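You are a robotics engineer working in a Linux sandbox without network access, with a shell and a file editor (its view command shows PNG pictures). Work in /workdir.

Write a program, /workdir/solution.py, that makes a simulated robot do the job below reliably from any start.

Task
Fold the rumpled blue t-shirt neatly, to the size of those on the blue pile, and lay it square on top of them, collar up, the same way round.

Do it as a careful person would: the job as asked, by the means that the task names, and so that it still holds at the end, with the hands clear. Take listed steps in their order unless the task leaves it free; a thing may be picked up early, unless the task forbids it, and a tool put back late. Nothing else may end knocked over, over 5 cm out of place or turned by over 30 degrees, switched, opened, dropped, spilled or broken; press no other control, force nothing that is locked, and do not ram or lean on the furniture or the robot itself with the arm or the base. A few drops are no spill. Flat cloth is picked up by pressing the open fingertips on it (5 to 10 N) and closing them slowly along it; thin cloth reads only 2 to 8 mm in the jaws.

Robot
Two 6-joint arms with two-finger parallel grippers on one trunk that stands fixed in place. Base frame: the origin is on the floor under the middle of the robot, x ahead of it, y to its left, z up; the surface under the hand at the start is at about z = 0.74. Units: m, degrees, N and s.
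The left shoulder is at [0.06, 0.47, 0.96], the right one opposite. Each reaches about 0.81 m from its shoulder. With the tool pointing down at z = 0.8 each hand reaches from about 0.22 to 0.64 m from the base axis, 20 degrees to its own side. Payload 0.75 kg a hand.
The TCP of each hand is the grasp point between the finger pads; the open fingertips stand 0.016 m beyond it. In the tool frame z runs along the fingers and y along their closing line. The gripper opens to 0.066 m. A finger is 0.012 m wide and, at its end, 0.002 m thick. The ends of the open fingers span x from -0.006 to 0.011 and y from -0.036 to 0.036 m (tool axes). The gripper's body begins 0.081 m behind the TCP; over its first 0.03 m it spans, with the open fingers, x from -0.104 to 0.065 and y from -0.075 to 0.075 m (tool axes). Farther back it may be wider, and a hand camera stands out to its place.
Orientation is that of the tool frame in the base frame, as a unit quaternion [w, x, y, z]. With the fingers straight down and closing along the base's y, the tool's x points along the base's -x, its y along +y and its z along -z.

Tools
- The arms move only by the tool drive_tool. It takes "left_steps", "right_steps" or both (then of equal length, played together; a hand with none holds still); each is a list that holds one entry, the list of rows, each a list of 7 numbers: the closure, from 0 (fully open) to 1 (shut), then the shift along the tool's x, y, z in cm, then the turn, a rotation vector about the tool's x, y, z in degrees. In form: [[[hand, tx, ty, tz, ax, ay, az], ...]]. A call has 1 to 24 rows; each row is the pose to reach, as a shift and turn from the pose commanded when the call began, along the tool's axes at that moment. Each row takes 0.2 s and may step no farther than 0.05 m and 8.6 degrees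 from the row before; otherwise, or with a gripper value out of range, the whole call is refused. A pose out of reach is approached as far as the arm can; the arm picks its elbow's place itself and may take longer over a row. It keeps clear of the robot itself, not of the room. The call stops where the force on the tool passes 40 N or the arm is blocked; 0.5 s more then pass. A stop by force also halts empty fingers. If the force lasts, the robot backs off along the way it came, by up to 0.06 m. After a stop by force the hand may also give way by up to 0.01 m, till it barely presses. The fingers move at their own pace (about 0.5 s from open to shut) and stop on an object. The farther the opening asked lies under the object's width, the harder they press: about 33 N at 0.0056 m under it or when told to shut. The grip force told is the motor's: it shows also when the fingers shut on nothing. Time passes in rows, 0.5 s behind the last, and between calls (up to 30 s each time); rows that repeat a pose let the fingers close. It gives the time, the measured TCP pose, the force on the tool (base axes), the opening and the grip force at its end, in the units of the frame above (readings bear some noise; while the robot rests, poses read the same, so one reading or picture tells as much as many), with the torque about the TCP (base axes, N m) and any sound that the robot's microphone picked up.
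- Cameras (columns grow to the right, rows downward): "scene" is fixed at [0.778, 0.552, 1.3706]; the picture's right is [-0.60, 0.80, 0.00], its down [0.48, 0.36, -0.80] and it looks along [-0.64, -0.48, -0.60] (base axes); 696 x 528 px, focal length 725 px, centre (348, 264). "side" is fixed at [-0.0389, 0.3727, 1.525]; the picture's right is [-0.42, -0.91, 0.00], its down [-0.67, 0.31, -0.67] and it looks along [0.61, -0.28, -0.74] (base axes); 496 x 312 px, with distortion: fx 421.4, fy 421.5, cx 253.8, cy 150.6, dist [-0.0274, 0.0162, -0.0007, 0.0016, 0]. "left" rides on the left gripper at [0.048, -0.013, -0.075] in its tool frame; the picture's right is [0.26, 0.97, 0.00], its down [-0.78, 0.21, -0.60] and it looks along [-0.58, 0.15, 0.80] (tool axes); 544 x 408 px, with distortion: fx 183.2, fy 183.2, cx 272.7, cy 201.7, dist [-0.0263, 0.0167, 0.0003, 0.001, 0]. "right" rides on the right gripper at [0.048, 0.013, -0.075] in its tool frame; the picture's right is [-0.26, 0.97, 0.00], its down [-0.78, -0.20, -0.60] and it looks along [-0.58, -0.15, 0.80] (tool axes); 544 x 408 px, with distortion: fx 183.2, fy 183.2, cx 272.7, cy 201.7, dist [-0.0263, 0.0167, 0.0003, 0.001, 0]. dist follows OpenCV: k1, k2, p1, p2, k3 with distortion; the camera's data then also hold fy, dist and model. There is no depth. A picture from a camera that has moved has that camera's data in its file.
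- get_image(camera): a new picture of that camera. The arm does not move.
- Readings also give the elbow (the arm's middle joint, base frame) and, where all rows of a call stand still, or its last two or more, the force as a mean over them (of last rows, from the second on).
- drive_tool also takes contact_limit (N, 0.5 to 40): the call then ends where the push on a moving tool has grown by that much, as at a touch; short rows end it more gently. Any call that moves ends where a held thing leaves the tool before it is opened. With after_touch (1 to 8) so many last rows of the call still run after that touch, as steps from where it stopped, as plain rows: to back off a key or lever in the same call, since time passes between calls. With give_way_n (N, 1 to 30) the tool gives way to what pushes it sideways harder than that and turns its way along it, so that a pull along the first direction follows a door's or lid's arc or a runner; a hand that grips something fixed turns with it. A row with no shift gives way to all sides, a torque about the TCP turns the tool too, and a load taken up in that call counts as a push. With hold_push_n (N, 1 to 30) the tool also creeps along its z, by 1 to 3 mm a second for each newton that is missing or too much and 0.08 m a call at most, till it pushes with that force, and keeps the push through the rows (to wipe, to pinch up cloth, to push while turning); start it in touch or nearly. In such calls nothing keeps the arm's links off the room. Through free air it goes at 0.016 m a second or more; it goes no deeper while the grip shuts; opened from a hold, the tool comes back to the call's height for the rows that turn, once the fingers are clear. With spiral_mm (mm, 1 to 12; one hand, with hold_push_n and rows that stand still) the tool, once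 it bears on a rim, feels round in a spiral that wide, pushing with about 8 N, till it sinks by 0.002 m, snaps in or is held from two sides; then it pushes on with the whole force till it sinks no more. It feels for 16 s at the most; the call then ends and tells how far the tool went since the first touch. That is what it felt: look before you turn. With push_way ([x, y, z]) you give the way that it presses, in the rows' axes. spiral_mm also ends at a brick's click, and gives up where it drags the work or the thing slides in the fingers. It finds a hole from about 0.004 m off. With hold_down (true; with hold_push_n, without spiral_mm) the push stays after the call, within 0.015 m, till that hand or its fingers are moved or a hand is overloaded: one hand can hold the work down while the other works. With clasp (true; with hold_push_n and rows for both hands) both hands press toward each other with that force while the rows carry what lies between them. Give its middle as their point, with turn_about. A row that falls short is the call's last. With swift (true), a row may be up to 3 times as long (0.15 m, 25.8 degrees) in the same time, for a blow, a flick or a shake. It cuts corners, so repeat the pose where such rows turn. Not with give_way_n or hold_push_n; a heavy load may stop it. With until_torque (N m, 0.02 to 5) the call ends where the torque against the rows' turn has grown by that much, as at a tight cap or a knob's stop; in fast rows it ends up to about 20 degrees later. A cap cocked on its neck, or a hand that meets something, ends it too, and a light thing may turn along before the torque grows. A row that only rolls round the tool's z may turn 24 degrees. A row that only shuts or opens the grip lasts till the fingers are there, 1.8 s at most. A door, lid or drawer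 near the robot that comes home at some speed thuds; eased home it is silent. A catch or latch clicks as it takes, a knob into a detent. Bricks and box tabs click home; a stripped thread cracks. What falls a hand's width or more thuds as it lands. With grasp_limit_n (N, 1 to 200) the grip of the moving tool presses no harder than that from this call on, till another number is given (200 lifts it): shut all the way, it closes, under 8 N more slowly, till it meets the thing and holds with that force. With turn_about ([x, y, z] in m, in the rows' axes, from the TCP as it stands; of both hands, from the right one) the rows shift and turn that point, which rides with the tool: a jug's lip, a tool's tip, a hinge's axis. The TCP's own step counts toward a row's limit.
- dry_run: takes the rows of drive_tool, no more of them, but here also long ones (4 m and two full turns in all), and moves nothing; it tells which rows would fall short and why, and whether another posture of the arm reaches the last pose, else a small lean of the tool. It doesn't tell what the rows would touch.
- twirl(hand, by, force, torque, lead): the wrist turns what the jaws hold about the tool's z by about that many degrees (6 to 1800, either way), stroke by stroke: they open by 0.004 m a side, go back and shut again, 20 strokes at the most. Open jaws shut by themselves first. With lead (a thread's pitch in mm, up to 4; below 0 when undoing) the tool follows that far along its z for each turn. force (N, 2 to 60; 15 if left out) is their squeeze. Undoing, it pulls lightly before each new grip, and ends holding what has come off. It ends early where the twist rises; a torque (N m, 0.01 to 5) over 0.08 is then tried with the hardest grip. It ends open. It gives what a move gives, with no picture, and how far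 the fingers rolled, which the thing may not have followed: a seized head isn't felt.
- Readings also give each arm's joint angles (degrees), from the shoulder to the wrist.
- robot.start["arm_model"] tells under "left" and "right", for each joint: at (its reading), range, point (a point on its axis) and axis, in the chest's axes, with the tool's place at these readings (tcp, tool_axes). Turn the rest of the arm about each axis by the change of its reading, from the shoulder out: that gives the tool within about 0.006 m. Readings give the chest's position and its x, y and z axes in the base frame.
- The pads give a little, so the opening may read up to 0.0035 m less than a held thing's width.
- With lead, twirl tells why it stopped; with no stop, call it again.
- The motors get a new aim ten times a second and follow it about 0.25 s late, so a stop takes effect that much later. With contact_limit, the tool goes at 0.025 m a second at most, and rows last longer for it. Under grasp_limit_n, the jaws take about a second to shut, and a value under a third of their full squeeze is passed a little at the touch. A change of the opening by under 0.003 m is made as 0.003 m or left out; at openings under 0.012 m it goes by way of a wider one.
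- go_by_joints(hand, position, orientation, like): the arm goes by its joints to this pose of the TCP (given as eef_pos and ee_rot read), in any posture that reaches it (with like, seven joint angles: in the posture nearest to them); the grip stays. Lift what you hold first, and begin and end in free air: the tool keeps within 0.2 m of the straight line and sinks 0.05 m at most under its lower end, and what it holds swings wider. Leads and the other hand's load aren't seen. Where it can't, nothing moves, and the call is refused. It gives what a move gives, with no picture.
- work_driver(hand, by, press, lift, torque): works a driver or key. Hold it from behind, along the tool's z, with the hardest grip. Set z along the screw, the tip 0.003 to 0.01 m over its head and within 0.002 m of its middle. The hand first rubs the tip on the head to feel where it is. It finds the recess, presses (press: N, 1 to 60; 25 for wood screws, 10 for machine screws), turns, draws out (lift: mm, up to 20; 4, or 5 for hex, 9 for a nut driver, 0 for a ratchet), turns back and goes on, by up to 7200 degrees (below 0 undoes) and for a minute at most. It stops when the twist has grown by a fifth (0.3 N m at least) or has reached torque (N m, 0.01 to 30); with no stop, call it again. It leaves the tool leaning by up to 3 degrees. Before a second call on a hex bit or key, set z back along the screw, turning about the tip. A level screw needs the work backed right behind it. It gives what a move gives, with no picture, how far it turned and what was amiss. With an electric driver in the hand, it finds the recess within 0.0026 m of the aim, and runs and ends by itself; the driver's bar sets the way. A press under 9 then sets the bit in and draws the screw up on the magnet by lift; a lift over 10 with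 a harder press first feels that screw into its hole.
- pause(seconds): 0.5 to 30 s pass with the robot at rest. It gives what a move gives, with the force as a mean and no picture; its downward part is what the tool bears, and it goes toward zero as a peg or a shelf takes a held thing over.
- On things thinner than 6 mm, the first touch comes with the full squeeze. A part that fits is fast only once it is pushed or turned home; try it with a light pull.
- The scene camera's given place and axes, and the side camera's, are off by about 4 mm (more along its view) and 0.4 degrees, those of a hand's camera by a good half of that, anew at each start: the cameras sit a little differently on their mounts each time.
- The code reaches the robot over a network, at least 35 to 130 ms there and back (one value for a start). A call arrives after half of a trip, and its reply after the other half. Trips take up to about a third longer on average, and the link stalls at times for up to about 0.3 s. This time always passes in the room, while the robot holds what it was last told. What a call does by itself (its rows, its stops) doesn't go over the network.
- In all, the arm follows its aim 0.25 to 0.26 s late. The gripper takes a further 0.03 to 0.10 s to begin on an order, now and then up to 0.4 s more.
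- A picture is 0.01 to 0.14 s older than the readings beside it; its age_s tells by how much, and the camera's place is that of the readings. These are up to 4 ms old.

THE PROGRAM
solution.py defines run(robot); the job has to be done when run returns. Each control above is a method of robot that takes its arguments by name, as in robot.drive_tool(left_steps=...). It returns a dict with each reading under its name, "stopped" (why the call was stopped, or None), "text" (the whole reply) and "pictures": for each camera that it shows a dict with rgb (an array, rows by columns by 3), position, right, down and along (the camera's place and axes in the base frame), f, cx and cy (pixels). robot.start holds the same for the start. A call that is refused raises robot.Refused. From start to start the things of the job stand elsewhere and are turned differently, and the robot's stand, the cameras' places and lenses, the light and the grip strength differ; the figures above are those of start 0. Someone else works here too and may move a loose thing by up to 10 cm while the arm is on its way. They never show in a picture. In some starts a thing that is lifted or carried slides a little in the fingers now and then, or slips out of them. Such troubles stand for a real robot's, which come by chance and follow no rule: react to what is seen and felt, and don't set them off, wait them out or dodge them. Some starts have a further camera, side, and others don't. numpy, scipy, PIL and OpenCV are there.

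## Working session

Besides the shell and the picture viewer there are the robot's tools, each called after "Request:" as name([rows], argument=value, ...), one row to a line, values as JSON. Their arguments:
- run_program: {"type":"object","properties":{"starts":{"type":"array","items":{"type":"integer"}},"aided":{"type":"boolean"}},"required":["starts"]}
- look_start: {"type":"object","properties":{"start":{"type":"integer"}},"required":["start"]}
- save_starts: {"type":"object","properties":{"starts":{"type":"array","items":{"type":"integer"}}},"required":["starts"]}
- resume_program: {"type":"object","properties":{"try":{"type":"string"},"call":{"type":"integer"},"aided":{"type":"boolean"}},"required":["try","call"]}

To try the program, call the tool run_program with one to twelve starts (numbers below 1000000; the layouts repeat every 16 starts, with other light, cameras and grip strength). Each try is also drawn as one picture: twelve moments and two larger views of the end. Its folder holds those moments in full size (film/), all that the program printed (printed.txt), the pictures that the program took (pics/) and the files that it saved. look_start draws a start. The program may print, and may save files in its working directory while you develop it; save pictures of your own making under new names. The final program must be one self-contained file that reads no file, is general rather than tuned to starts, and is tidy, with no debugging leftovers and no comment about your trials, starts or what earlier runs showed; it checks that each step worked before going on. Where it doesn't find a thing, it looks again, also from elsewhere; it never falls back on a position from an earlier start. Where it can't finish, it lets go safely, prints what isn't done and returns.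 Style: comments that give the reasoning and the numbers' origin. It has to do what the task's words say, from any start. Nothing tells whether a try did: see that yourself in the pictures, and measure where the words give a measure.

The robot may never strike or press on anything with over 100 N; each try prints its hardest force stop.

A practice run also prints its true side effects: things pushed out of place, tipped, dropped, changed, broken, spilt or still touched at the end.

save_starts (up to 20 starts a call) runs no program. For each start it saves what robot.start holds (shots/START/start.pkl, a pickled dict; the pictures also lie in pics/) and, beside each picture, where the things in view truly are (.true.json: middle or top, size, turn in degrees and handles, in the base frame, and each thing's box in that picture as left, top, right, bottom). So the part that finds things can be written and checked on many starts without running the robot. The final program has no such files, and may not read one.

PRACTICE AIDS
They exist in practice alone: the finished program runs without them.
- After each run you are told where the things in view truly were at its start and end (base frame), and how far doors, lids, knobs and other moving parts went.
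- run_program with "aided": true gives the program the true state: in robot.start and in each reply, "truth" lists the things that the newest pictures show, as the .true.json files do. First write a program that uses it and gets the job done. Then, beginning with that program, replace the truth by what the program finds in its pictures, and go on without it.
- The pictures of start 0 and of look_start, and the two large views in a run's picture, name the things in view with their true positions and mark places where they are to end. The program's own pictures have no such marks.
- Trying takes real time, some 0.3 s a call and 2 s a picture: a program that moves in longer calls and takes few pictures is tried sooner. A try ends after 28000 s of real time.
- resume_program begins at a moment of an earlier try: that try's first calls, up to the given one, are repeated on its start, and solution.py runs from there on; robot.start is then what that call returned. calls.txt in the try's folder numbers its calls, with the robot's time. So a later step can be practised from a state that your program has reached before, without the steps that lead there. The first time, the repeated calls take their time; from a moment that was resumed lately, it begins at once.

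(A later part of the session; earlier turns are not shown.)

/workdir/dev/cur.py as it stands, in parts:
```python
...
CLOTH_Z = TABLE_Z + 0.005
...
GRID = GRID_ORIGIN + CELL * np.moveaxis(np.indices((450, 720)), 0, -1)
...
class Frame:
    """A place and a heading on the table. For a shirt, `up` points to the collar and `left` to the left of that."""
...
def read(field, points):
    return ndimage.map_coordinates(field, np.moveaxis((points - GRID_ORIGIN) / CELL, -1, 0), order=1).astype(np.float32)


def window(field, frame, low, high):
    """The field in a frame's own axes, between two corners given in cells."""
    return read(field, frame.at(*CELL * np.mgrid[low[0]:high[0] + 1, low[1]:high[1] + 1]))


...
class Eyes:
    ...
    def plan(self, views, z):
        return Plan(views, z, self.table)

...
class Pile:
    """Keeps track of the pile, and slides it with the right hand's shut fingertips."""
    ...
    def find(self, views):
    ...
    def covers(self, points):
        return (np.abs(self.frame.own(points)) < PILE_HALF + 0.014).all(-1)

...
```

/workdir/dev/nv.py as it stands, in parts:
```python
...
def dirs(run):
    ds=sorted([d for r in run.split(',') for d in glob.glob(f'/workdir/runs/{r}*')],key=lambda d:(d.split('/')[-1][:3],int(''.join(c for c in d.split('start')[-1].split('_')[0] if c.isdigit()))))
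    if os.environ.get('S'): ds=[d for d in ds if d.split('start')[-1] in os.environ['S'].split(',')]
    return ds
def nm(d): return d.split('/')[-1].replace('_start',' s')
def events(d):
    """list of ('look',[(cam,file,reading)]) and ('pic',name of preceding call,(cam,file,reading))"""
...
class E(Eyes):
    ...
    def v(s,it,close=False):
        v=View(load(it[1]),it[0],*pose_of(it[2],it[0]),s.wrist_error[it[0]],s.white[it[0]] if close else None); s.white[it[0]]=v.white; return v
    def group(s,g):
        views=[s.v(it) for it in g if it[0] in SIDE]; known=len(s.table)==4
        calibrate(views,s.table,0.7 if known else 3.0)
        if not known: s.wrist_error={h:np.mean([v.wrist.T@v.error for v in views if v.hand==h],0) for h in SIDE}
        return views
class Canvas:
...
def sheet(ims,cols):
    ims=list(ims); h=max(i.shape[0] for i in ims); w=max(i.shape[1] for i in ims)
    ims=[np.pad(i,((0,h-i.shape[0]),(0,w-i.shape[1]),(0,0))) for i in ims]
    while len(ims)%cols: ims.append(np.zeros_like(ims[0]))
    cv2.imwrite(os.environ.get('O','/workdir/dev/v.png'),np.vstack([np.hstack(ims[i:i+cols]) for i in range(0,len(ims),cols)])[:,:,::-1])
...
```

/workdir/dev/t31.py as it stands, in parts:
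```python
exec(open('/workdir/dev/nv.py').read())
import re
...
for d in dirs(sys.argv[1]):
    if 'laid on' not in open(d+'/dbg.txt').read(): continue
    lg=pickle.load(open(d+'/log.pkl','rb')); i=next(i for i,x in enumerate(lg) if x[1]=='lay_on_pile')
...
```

View /workdir/dev/v.png

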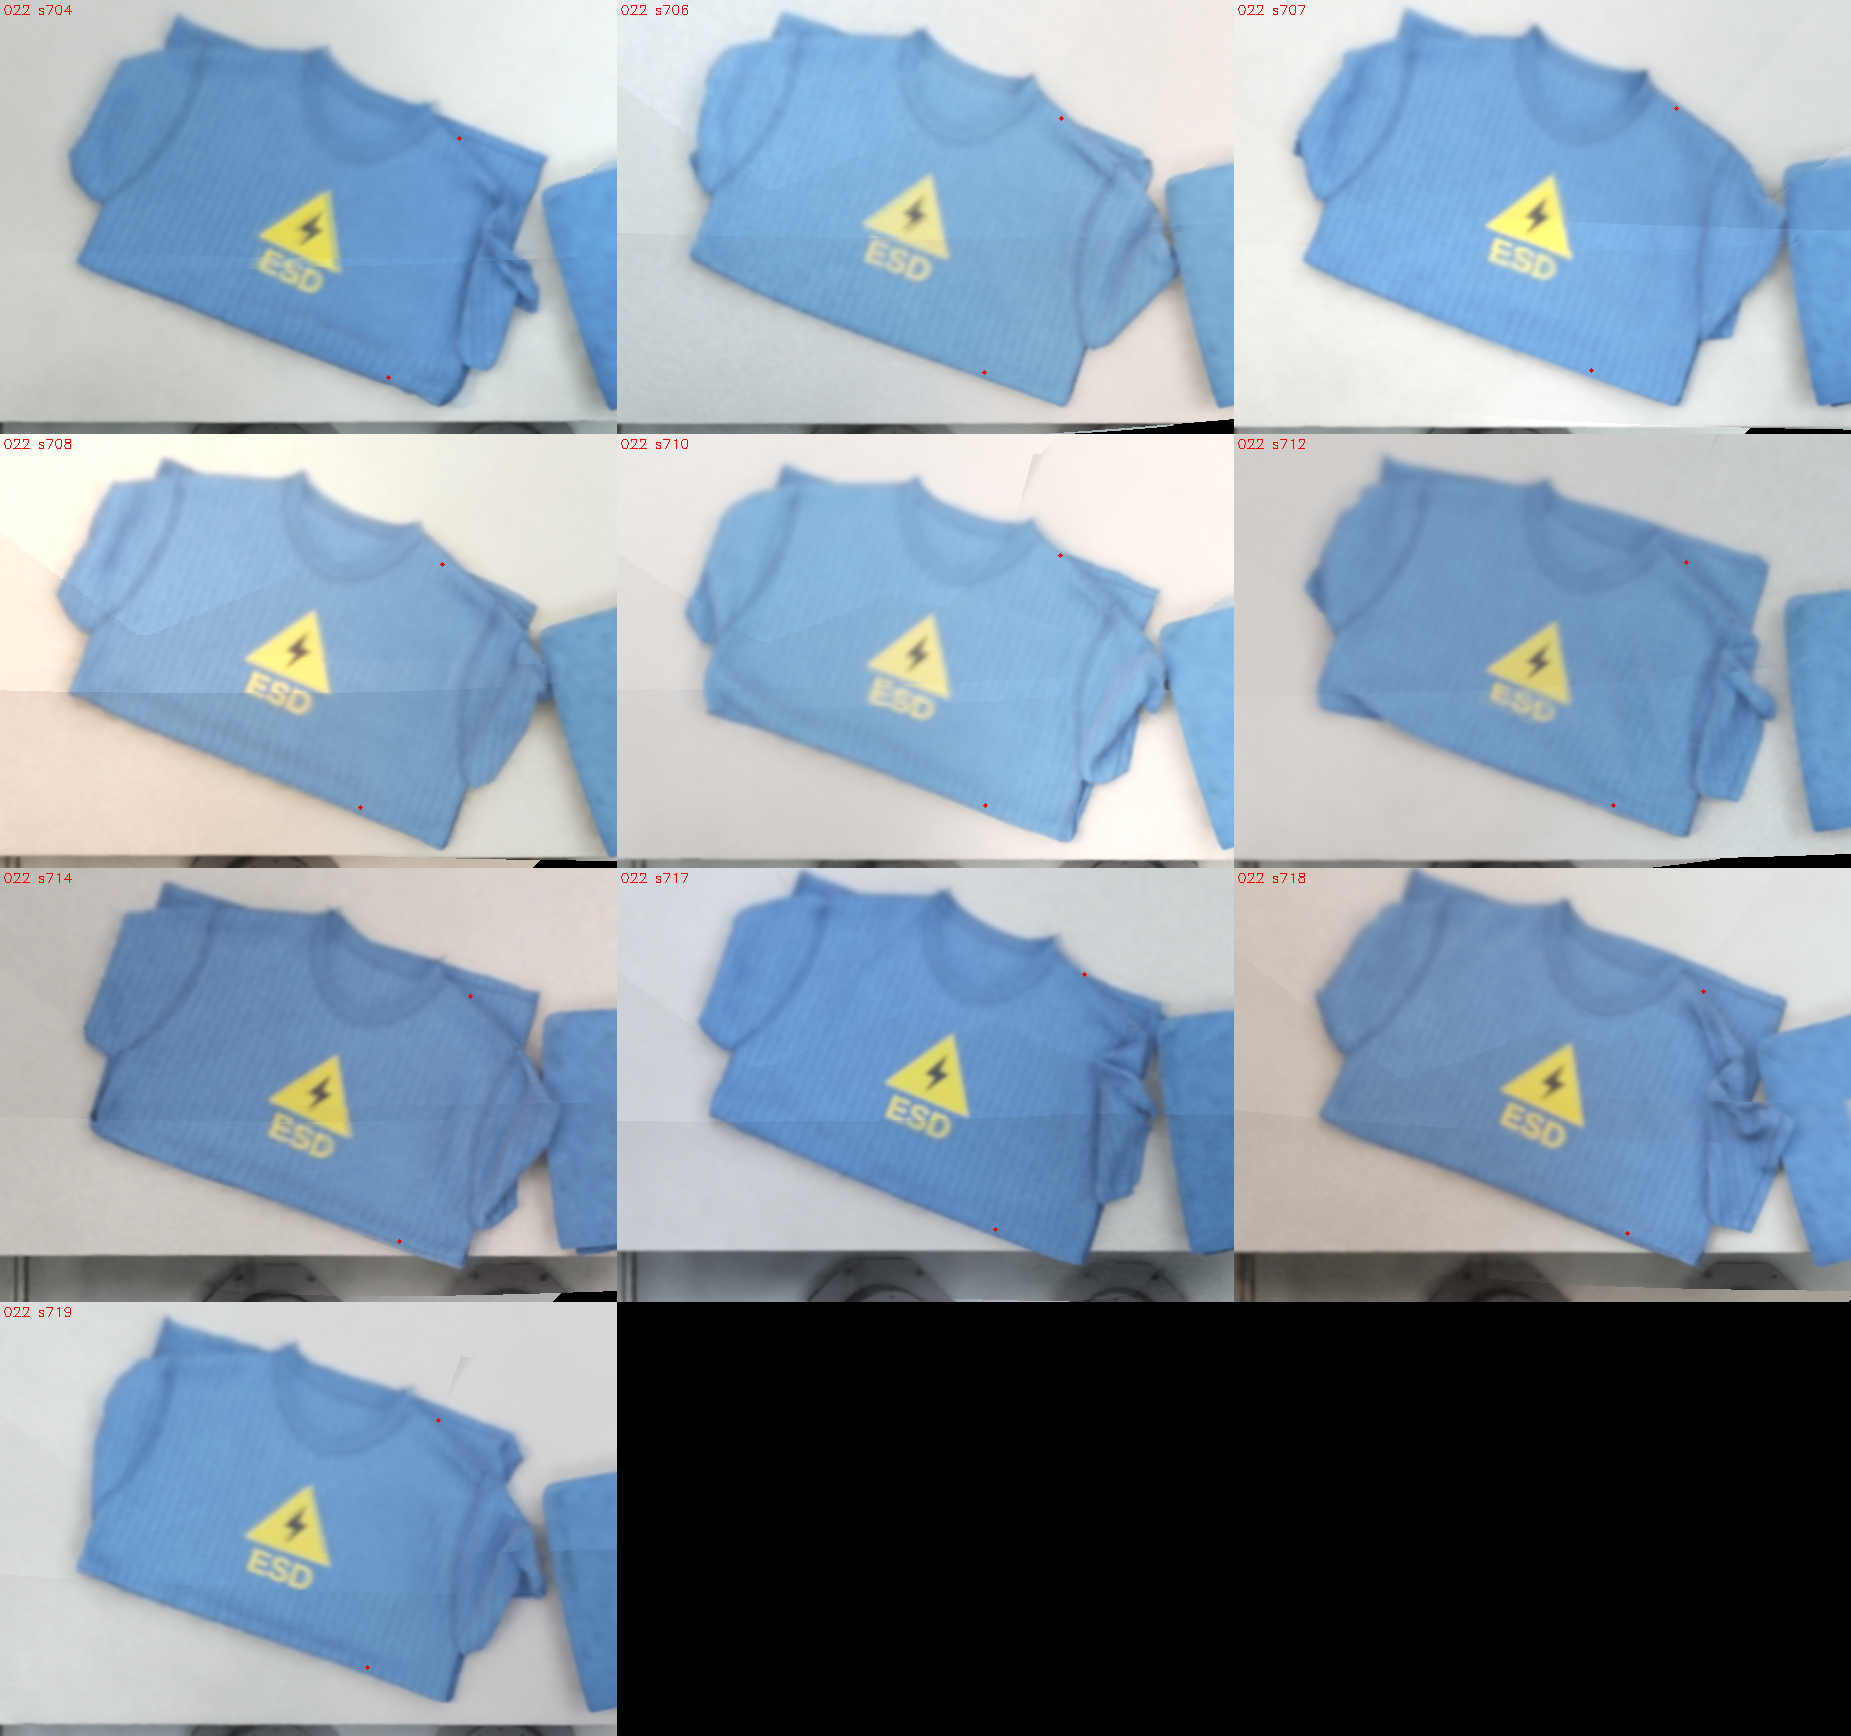

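```bash
cd /workdir && cat > dev/t32.py <<'E'
exec(open('/workdir/dev/nv.py').read())
import re
np.set_printoptions(precision=3,suppress=True,linewidth=250,legacy='1.25')
def say(*a): pass
out=[]
for d in dirs(sys.argv[1]):
    t=open(d+'/dbg.txt').read()
    if 'laid on' not in t: continue
    n=int(re.findall(r'\nspan .*\n\[(\d+)',t)[-1]); P=re.findall(r'pinch (\w+) \[ *(\S+) +(\S+) *\] shift \[ *(\S+) +(\S+) *\] agree (\S+)',t)[-2:]
    EV=events(d); e=E(); L=[g for k,g in EV if k=='look' and g]; e.group(L[0]); g=[g for g in L if g[0][3]<n][-1]; V=e.group(g)
    its=[it for k,gg in EV if k=='pinch' for it in gg if g[-1][3]<it[3]<n]
    pl=Pile(None,e); pl.find(V); plan=e.plan(V,CLOTH_Z); plan.cloth[pl.covers(GRID)]=0
    row={}
    for p in P:
        it=[i for i in its if i[0]==p[0]][0]; v=e.v(it,True); spot=np.array(p[1:3],float); c=e.plan([v],CLOTH_Z); f=Frame(spot,0)
        row[p[0]]=dict(spot=spot,shift=np.array(p[3:5],float),agree=float(p[5]),plan={k:window(getattr(plan,k),f,(-75,-75),(75,75)) for k in('cloth','seams')},close={k:window(getattr(c,k),f,(-75,-75),(75,75)) for k in('cloth','seams')},
          a=Canvas(V,CLOTH_Z,f,(-0.1,0.1),(-0.1,0.1),0.001).im,b=Canvas([v],CLOTH_Z,f,(-0.1,0.1),(-0.1,0.1),0.001).im)
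    out.append((nm(d),row)); print(nm(d),*[(h,r['shift'],round(r['agree'],3)) for h,r in row.items()])
pickle.dump(out,open('/tmp/close.pkl','wb'))
ims=[]
for name,row in out:
    r=row['right']; b=r['b'].copy(); cv2.circle(b,(int(100-1000*r['shift'][1]),int(100-1000*r['shift'][0])),3,(255,0,0),-1); a=r['a'].copy(); cv2.circle(a,(100,100),3,(255,0,0),-1); cv2.putText(a,name,(3,14),0,0.45,(255,0,0),1); ims+= [a,b]
sheet(ims,8)
E
python dev/t32.py 021,022
```

```text
021 s608 ('right', array([-0.002, -0.   ]), 0.997) ('left', array([-0.   ,  0.002]), 0.985)
021 s609 ('right', array([-0.004,  0.004]), 0.993) ('left', array([ 0.002, -0.004]), 0.998)
021 s610 ('right', array([-0.002, -0.   ]), 0.998) ('left', array([0.006, 0.004]), 0.996)
021 s611 ('right', array([ 0.004, -0.002]), 0.981) ('left', array([0.01 , 0.002]), 0.987)
021 s612 ('right', array([-0.008, -0.006]), 0.996) ('left', array([ 0.002, -0.002]), 0.999)
021 s613 ('right', array([-0.008,  0.01 ]), 0.895) ('left', array([ 0.004, -0.   ]), 0.975)
021 s614 ('right', array([-0.   ,  0.014]), 0.973) ('left', array([ 0.012, -0.006]), 0.999)
021 s615 ('right', array([-0.   ,  0.006]), 0.972) ('left', array([ 0.006, -0.006]), 0.999)
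021 s617 ('right', array([-0.006, -0.   ]), 0.995) ('left', array([ 0.002, -0.002]), 0.997)
021 s622 ('right', array([ 0.008, -0.002]), 0.995) ('left', array([ 0.014, -0.004]), 0.991)
022 s704 ('right', array([0.006, 0.006]), 0.993) ('left', array([-0.   , -0.004]), 0.993)
022 s706 ('right', array([0.004, 0.01 ]), 0.88) ('left', array([ 0.006, -0.004]), 0.999)
022 s707 ('right', array([0.008, 0.004]), 0.856) ('left', array([ 0.01 , -0.006]), 0.989)
022 s708 ('right', array([-0.02 , -0.028]), 0.989) ('left', array([ 0.006, -0.004]), 0.998)
022 s710 ('right', array([-0.  ,  0.02]), 0.929) ('left', array([ 0.008, -0.   ]), 0.999)
022 s712 ('right', array([ 0.01 , -0.006]), 0.991) ('left', array([ 0.01 , -0.002]), 0.972)
022 s714 ('right', array([ 0.008, -0.002]), 0.992) ('left', array([ 0.01 , -0.004]), 0.992)
022 s717 ('right', array([-0.006,  0.002]), 0.983) ('left', array([ 0.004, -0.002]), 0.993)
022 s718 ('right', array([ 0.006, -0.002]), 0.997) ('left', array([ 0.01 , -0.002]), 0.998)
022 s719 ('right', array([-0.006,  0.004]), 0.957) ('left', array([ 0.006, -0.   ]), 0.997)
```

View /workdir/dev/v.png

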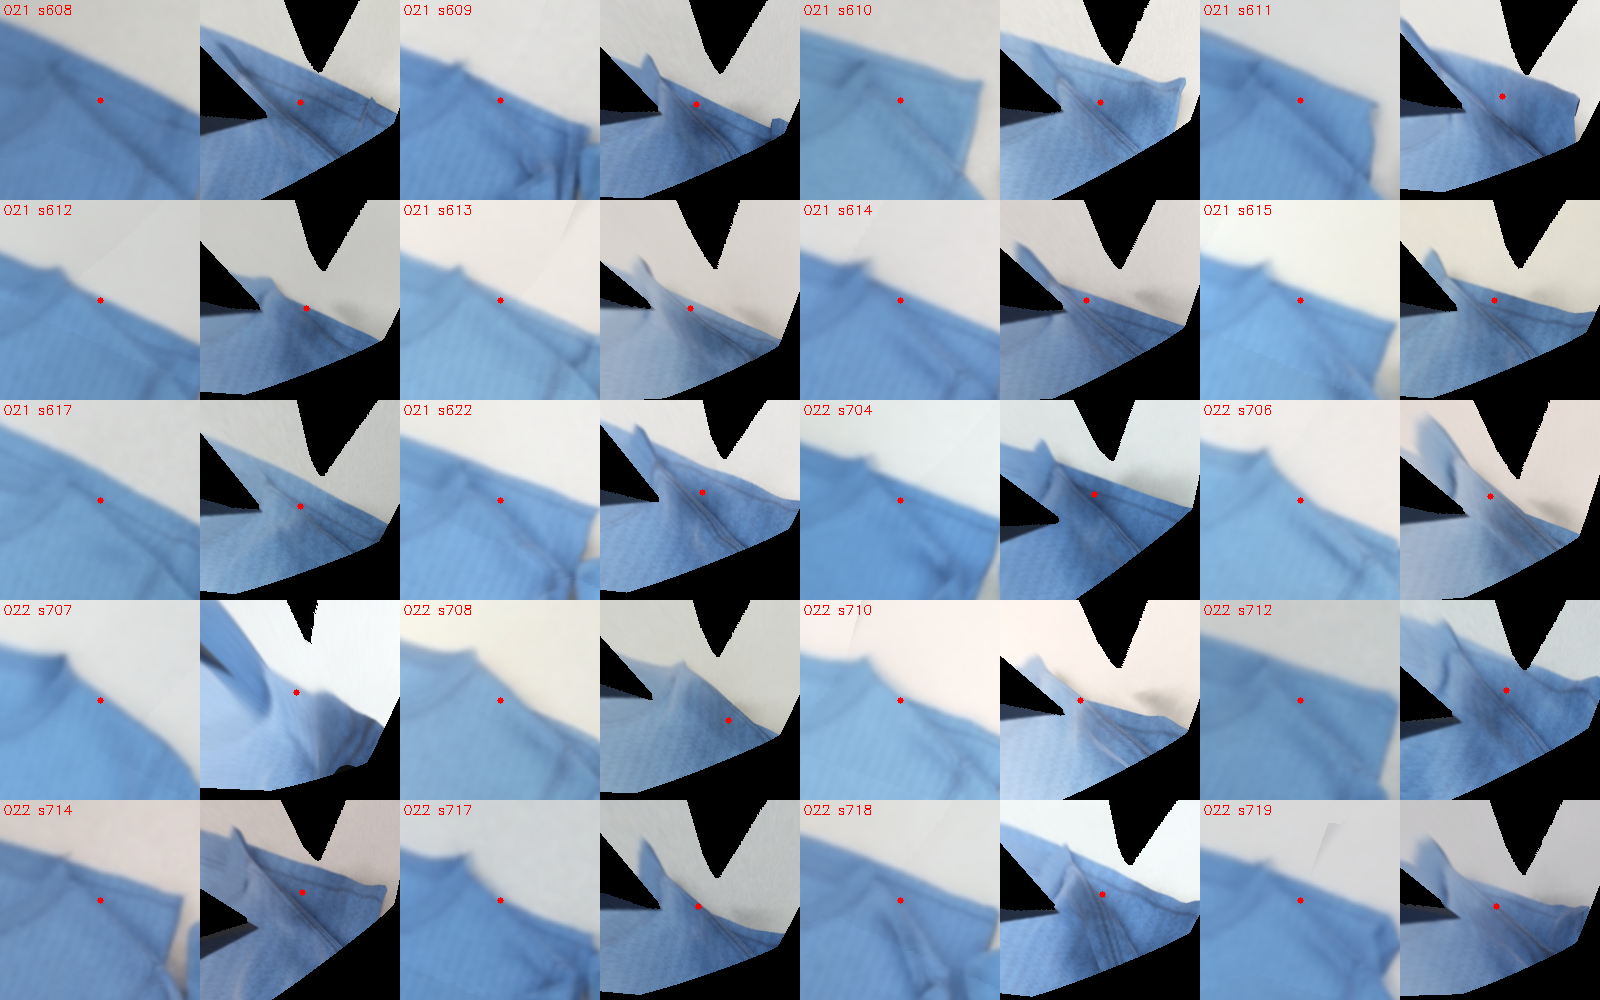

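```bash
cd /workdir; wc -l src/*; cat src/a_head.py src/b_arms.py
```

```text
  103 src/a_head.py
  203 src/b_arms.py
    3 src/build.sh
  288 src/c_see.py
  131 src/d_pile.py
  335 src/e_job.py
   59 src/z_debug.py
 1122 total
"""Folds the rumpled blue t-shirt and lays it on the blue pile.

Cloth is shaped here by hanging it from two grips and laying it down, as its own weight smooths it:

1. Lifted by a hem corner and a sleeve, the shirt is drawn out flat, which lays the other shoulder open.
2. Hung by both shoulders, it is laid down hem first and doubled back: it is folded in half, front up.
3. The pile is pushed round, since the left hand does not reach it where it stands.
4. Hung by the fold (its "foot"), the shirt drops its collar open and gets the pile's length.
5. Hung by the line of its right-hand fold, it is laid on the pile with both sides doubled under.
6. The pile is pushed back to its place.

Before each step the hand cameras look at the table, and what they show decides which step is due.
Units are metres and degrees. "Tip" is the point between the fingertips.
"""
from collections import namedtuple
from contextlib import suppress
from itertools import product

import cv2
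import numpy as np
from scipy import ndimage
from scipy.optimize import least_squares
from scipy.spatial.transform import Rotation
from scipy.stats import theilslopes

# The robot and the table, from the task's figures.
TABLE_Z = 0.74
SIDE = {'left': 1, 'right': -1}
SHOULDER = {hand: np.array([0.06, 0.47 * side, 0.96]) for hand, side in SIDE.items()}
TIP = 0.016                 # from the TCP to the fingertips
FULL_GAP = 0.066
UPPER_ARM, FOREARM, HAND = 0.306, 0.300, 0.216      # from the arm model; HAND ends at the tips
STRETCH = 0.80              # the three in line, less what keeps the elbow off its stop
ELBOW, STRAIGHT = 3, 13     # the elbow's place among the joints, and its reading when about straight
NEAREST_X = 0.275           # nearer than this, a hand on the table meets the robot's platform

# The flat shirt as measured from above: (up, left) from the middle between the two tips of its collar.
SHIRT_LENGTH, SHIRT_WIDTH = 0.672, 0.494
NECKLINE = np.array([(-0.023, 0.0), (-0.019, 0.04), (0.0, 0.07), (-0.019, 0.10), (-0.054, 0.20), (-0.125, 0.38)])
SEAMS = [np.array(line) * [1, side] for side in (1, -1) for line in (
    [(-0.104, 0.0), (-0.10, 0.022), (-0.088, 0.045), (-0.068, 0.065), (-0.045, 0.079), (-0.024, 0.086)],    # round the collar
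    [(-0.034, 0.0), (-0.031, 0.05), (-0.008, 0.066)],                                                       # its back
    [(-0.012, 0.09), (-0.053, 0.2)],                                                                        # the shoulder
    [(-0.068, 0.2), (-0.11, 0.195), (-0.16, 0.197), (-0.21, 0.21)])]                                        # the armhole
PRINT = np.array([(-0.141, 0.0), (-0.23, 0.0565), (-0.23, -0.0565), (-0.141, 0.0)])    # the yellow triangle
PACK_LENGTH = 0.349         # from fold to collar: about the pile's, with the hem level with the shoulders
SHOULDER_GRIP = -0.121      # the pinch gathers cloth from farther out, so the fold comes to lie at the pile's half width
FOOT_GRIP = 0.21            # the fold is held so far to each side, 0.037 m inside the shirt's edges
FOLD_GRIP = 0.008           # and so far inside it; a deeper pinch would pleat the upper layer
CLOTH_Z = TABLE_Z + 0.005
PILE_HALF, PILE_TOP = np.array([0.177, 0.137]), 0.78      # half the pile's length and width

# The grid of all views from above; it covers the table with a margin.
CELL = 0.002
GRID_ORIGIN = np.array([0.10, -0.64])
GRID = GRID_ORIGIN + CELL * np.moveaxis(np.indices((450, 720)), 0, -1)


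class Setback(Exception):
    """A step has not worked; a fresh look may show how to go on."""


# ---------------------------------------------------------------------------------------------- geometry

def unit(angle):
    return np.stack([np.cos(np.radians(angle)), np.sin(np.radians(angle))], -1)


def heading(vector):
    return float(np.degrees(np.arctan2(vector[1], vector[0])))


def spin(vectors, angle):
    vectors, (cos, sin) = np.asarray(vectors, float), np.moveaxis(unit(angle), -1, 0)
    return np.stack([cos * vectors[..., 0] - sin * vectors[..., 1], sin * vectors[..., 0] + cos * vectors[..., 1]], -1)


def turn(rotation_vector):
    return Rotation.from_rotvec(np.radians(rotation_vector)).as_matrix()


def rotation_vector(matrix):
    return np.degrees(Rotation.from_matrix(matrix).as_rotvec())


def raised(points, z):
    points = np.asarray(points, float)
    return np.concatenate([points, np.full(points.shape[:-1] + (1,), z)], -1)


class Frame:
    """A place and a heading on the table. For a shirt, `up` points to the collar and `left` to the left of that."""

    def __init__(self, origin, angle):
        self.origin, self.angle = np.array(origin, float), float(angle)

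    def at(self, up, left):
        return self.origin + spin(np.stack(np.broadcast_arrays(up, left), -1), self.angle)

    def own(self, points):
        return spin(points - self.origin, -self.angle)


# -------------------------------------------------------------------------------------------------- arms

# A waypoint; a part left out stays as it is. `rows` is the least number of 0.2 s rows taken to get there.
Way = namedtuple('Way', 'tip axes gap rows', defaults=(None, None, None, 1))


def both(stages):
    """Each hand's waypoints, from stages that hold one for each hand."""
    stages = list(stages)
    return {hand: [stage[hand] for stage in stages] for hand in SIDE}


def tool(yaw, lean=0, toward=None):
    """Tool axes: fingers down and closing across `yaw`, then leaned to point `toward` a heading."""
    x, y = unit(yaw if toward is None else toward)
    return turn([lean * y, -lean * x, 0]) @ turn([0, 0, yaw]) @ np.diag([-1.0, 1.0, -1.0])


def bearing(hand, point):
    return heading(np.asarray(point)[:2] - SHOULDER[hand][:2])


def wrist_axes(hand, tip, axes):
    """The tool's axes without its roll."""
    forward = np.cross([*unit(bearing(hand, tip - HAND * axes[:, 2]) + 90), 0], axes[:, 2])
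    forward /= np.linalg.norm(forward)
    return np.array([forward, np.cross(axes[:, 2], forward), axes[:, 2]]).T


def slack(hand, tip, pointing):
    """The room left to the arm's limits for each way of pointing: degrees of a joint, or 2 mm steps of stretch."""
    wrist = tip - HAND * pointing - SHOULDER[hand]
    out, far = np.linalg.norm(wrist[:, :2], axis=1), np.linalg.norm(wrist, axis=1)
    bend = np.arccos(np.clip((UPPER_ARM ** 2 + far ** 2 - FOREARM ** 2) / (2 * UPPER_ARM * far), -1, 1))
    upper = np.arctan2(out, wrist[:, 2]) - bend
    elbow = UPPER_ARM * np.c_[wrist[:, :2] * (np.sin(upper) / out)[:, None], np.cos(upper)]
    pitch = np.arccos(np.clip(np.sum((wrist - elbow) * pointing, 1) / FOREARM, -1, 1))
    # The upper arm stops 81 degrees from the vertical, the wrist 126 degrees from the forearm's line.
    return np.minimum.reduce([(0.6 - far) * 500, 81.3 - np.degrees(upper), 126 - np.degrees(pitch)])


def reaching(hand, tip, axes, toward=None, room=5):
    """The axes leaned outward (or `toward` a heading) no more than the arm needs to get there."""
    x, y = unit(bearing(hand, tip) if toward is None else toward)
    leaned = turn(np.arange(110)[:, None] * [y, -x, 0]) @ axes
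    return leaned[np.argmax(np.minimum(slack(hand, np.asarray(tip), leaned[:, :, 2]), room))]


def pinching(hand, spot, yaw, lean):
    """Tool axes for a pinch, leaned only about the closing line, so that both fingertips meet the table.

    Where that lean does not reach the spot, the hand is first turned toward the arm's own line.
    """
    tip, aside = raised(spot, TABLE_Z - 0.015), (bearing(hand, spot) - yaw + 90) % 180 - 90
    for turned in yaw + aside * np.linspace(0, 1, 16):
        toward = turned if unit(bearing(hand, spot) - turned)[0] > 0 else turned + 180
        axes = reaching(hand, tip, tool(turned, lean, toward), toward, room=3)
        if slack(hand, tip, axes[None, :, 2])[0] >= (3 if axes[2, 2] < -0.85 else np.inf):
            break
    return axes


class Arms:
    """Drives the hands by tip poses in the base frame and watches that they keep what they hold."""

    def __init__(self, robot):
        self.robot, self.reading = robot, robot.start
        self.aim = {hand: self.pose(hand) for hand in SIDE}
        self.gap = {hand: min(self.width(hand), FULL_GAP) for hand in SIDE}
        self.holding = set()
        self.adrift = set()     # hands whose commanded pose is known only roughly, after a stop or a press

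    def pose(self, hand):
        axes = Rotation.from_quat(np.roll(self.reading[hand + '_ee_rot'], -1)).as_matrix()
        return np.array(self.reading[hand + '_eef_pos']) + TIP * axes[:, 2], axes

    def tip(self, hand):
        return self.pose(hand)[0]

    def width(self, hand):
        return self.reading[hand + '_gripper_width']

    def joints(self, hand):
        return list(self.reading[hand + '_joint angles'])

    def lag(self, hand):
        """How far the soft joints have left the tip from its aim."""
        return np.clip(self.tip(hand) - self.aim[hand][0], -0.04, 0.04)

    def empty(self, hand):
        return self.width(hand) < 0.0003    # even a single squeezed layer of cloth reads more

    def clear(self, hand):
        """A waypoint that takes the hand up, clear of what lies on the table."""
        return Way(np.maximum(self.aim[hand][0], [-1, -1, TABLE_Z + 0.14]))

    def drive(self, paths, **options):
        """One call with rows of (tip, axes, gap) for each hand. Tells whether all rows were run."""
        steps = {}
        for hand, path in paths.items():
            start, start_axes = self.aim[hand]
            steps[hand + '_steps'] = [[
                np.r_[np.clip(1 - gap / FULL_GAP, 0, 1),
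                      100 * start_axes.T @ (tip - start - TIP * (axes - start_axes)[:, 2]),
                      rotation_vector(start_axes.T @ axes)].tolist() for tip, axes, gap in path]]
        try:
            self.reading = self.robot.drive_tool(**steps, **options)
        except self.robot.Refused as refusal:
            raise Setback(str(refusal)) from None
        stopped = self.reading['stopped'] or ''
        whole = not stopped and 'out of reach' not in self.reading['text']
        for hand, path in paths.items():
            self.aim[hand] = path[-1][:2] if whole else self.pose(hand)
            self.gap[hand] = path[-1][2]
            if options or not whole or self.joints(hand)[ELBOW] < STRAIGHT:
                self.adrift.add(hand)
        lost = {hand for hand in self.holding if self.empty(hand)}
        if lost:
            self.holding -= lost
            raise Setback('the shirt has left the %s hand' % ' and the '.join(sorted(lost)))
        if stopped and not options and 'left the tool' not in stopped:     # that is also told of cloth shifting in the jaws
            raise Setback(stopped)
        return whole

    def rows(self, ways, step, offset, lean):
        """Straight rows through the waypoints, within the limits of 0.05 m and 8.6 degrees a row."""
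        paths = {hand: [(*self.aim[hand], self.gap[hand])] for hand in ways}
        for stage in zip(*ways.values()):
            ends, count = {}, 1
            for hand, way in zip(ways, stage):
                tip, axes, gap = paths[hand][-1]
                goal = tip if way.tip is None else np.array(way.tip) - offset * self.lag(hand)
                arm = goal - SHOULDER[hand]
                goal = SHOULDER[hand] + arm * min(1, STRETCH / np.linalg.norm(arm))
                goal_axes = axes if way.axes is None else way.axes
                if lean and way.tip is not None:
                    goal_axes = reaching(hand, goal, goal_axes)
                swing = rotation_vector(axes.T @ goal_axes)
                ends[hand] = goal - tip, swing, 0 if way.gap is None else way.gap - gap
                count = max(count, way.rows, np.linalg.norm(goal - tip) / step, np.linalg.norm(swing) / 8)
            for hand, (shift, swing, opening) in ends.items():
                tip, axes, gap = paths[hand][-1]
                paths[hand] += [(tip + share * shift, axes @ turn(share * swing), gap + share * opening)
                                for share in np.linspace(0, 1, int(np.ceil(count)) + 1)[1:]]
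        return {hand: path[1:] for hand, path in paths.items()}

    def move(self, ways, step=0.045, offset=False, lean=True):
        """Runs the hands together through their waypoints; with `offset` they aim off by their present lag."""
        for hand in self.adrift & set(ways):
            if self.tip(hand)[2] > TABLE_Z + 0.02:
                self.anchor(hand)
        paths = self.rows(ways, step, offset, lean)
        for first in range(0, max(map(len, paths.values()), default=0), 24):
            part = {hand: path[first:first + 24] for hand, path in paths.items()}
            if self.drive(part):
                continue
            rest = self.rows({hand: [Way(*path[-1])] for hand, path in part.items()}, step, False, False)
            self.drive({hand: path[:24] for hand, path in rest.items()})
            for hand, path in part.items():
                if np.linalg.norm(self.aim[hand][0] - path[-1][0]) > 0.03:
                    raise Setback('the %s hand does not reach its place' % hand)
                if first + 24 < len(paths[hand]):
                    self.aim[hand] = path[-1][:2]

    def follow(self, ways, step=0.025):
        """Like move, but truer: joint friction keeps its sign along a path, so each leg makes up for the last one's lag."""
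        for stage in zip(*ways.values()):
            self.move({hand: [way] for hand, way in zip(ways, stage)}, step, offset=True)

    def anchor(self, hand):
        """Makes the commanded pose known again: rows are relative to it, while this call is absolute.

        It also bends an elbow back that has passed through straight, from where rows would not get on.
        """
        (tip, axes), like = self.aim[hand], self.joints(hand)
        if like[ELBOW] < STRAIGHT:
            like[ELBOW], tip = 45, tip + 0.02 * (SHOULDER[hand] - tip)
        with suppress(self.robot.Refused):
            self.reading = self.robot.go_by_joints(hand=hand, position=(tip - TIP * axes[:, 2]).tolist(), like=like,
                                                   orientation=np.roll(Rotation.from_matrix(axes).as_quat(), 1).tolist())
            self.aim[hand] = tip, axes
            self.adrift.discard(hand)

    def close_on_table(self, hands, rows):
        """Presses the open fingertips down with 6 N (the task advises 5 to 10) and shuts them over so many rows."""
        down = np.mean([-self.aim[hand][1][2] for hand in hands], 0)
        paths = self.rows({hand: [Way(rows=5), Way(gap=0, rows=rows)] for hand in hands}, 1, False, False)
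        if self.drive(paths, hold_push_n=6, push_way=(down / np.linalg.norm(down)).tolist()):
            for hand in hands:      # the press has taken the aim some 14 mm under the table
                tip, axes = self.aim[hand]
                self.aim[hand] = np.r_[tip[:2], self.tip(hand)[2] - 0.014], axes
        else:                       # the call was stopped midway: an aim under the table keeps up the press
            self.gap.update({hand: max(self.width(hand) - 0.01, 0) for hand in hands})
            self.move({hand: [Way(np.r_[self.aim[hand][0][:2], min(self.tip(hand)[2], CLOTH_Z) - 0.006], gap=0, rows=3)]
                       for hand in hands}, lean=False)

    def release(self, away):
        """Opens the hands just enough to free the cloth, then takes each up and by its (x, y) away."""
        self.holding -= set(away)
        self.move({hand: [Way(gap=0.03), Way(self.aim[hand][0] + [*shift, 0.025], rows=2),
                          Way(self.aim[hand][0] + [*shift, 0.115])] for hand, shift in away.items()})
```

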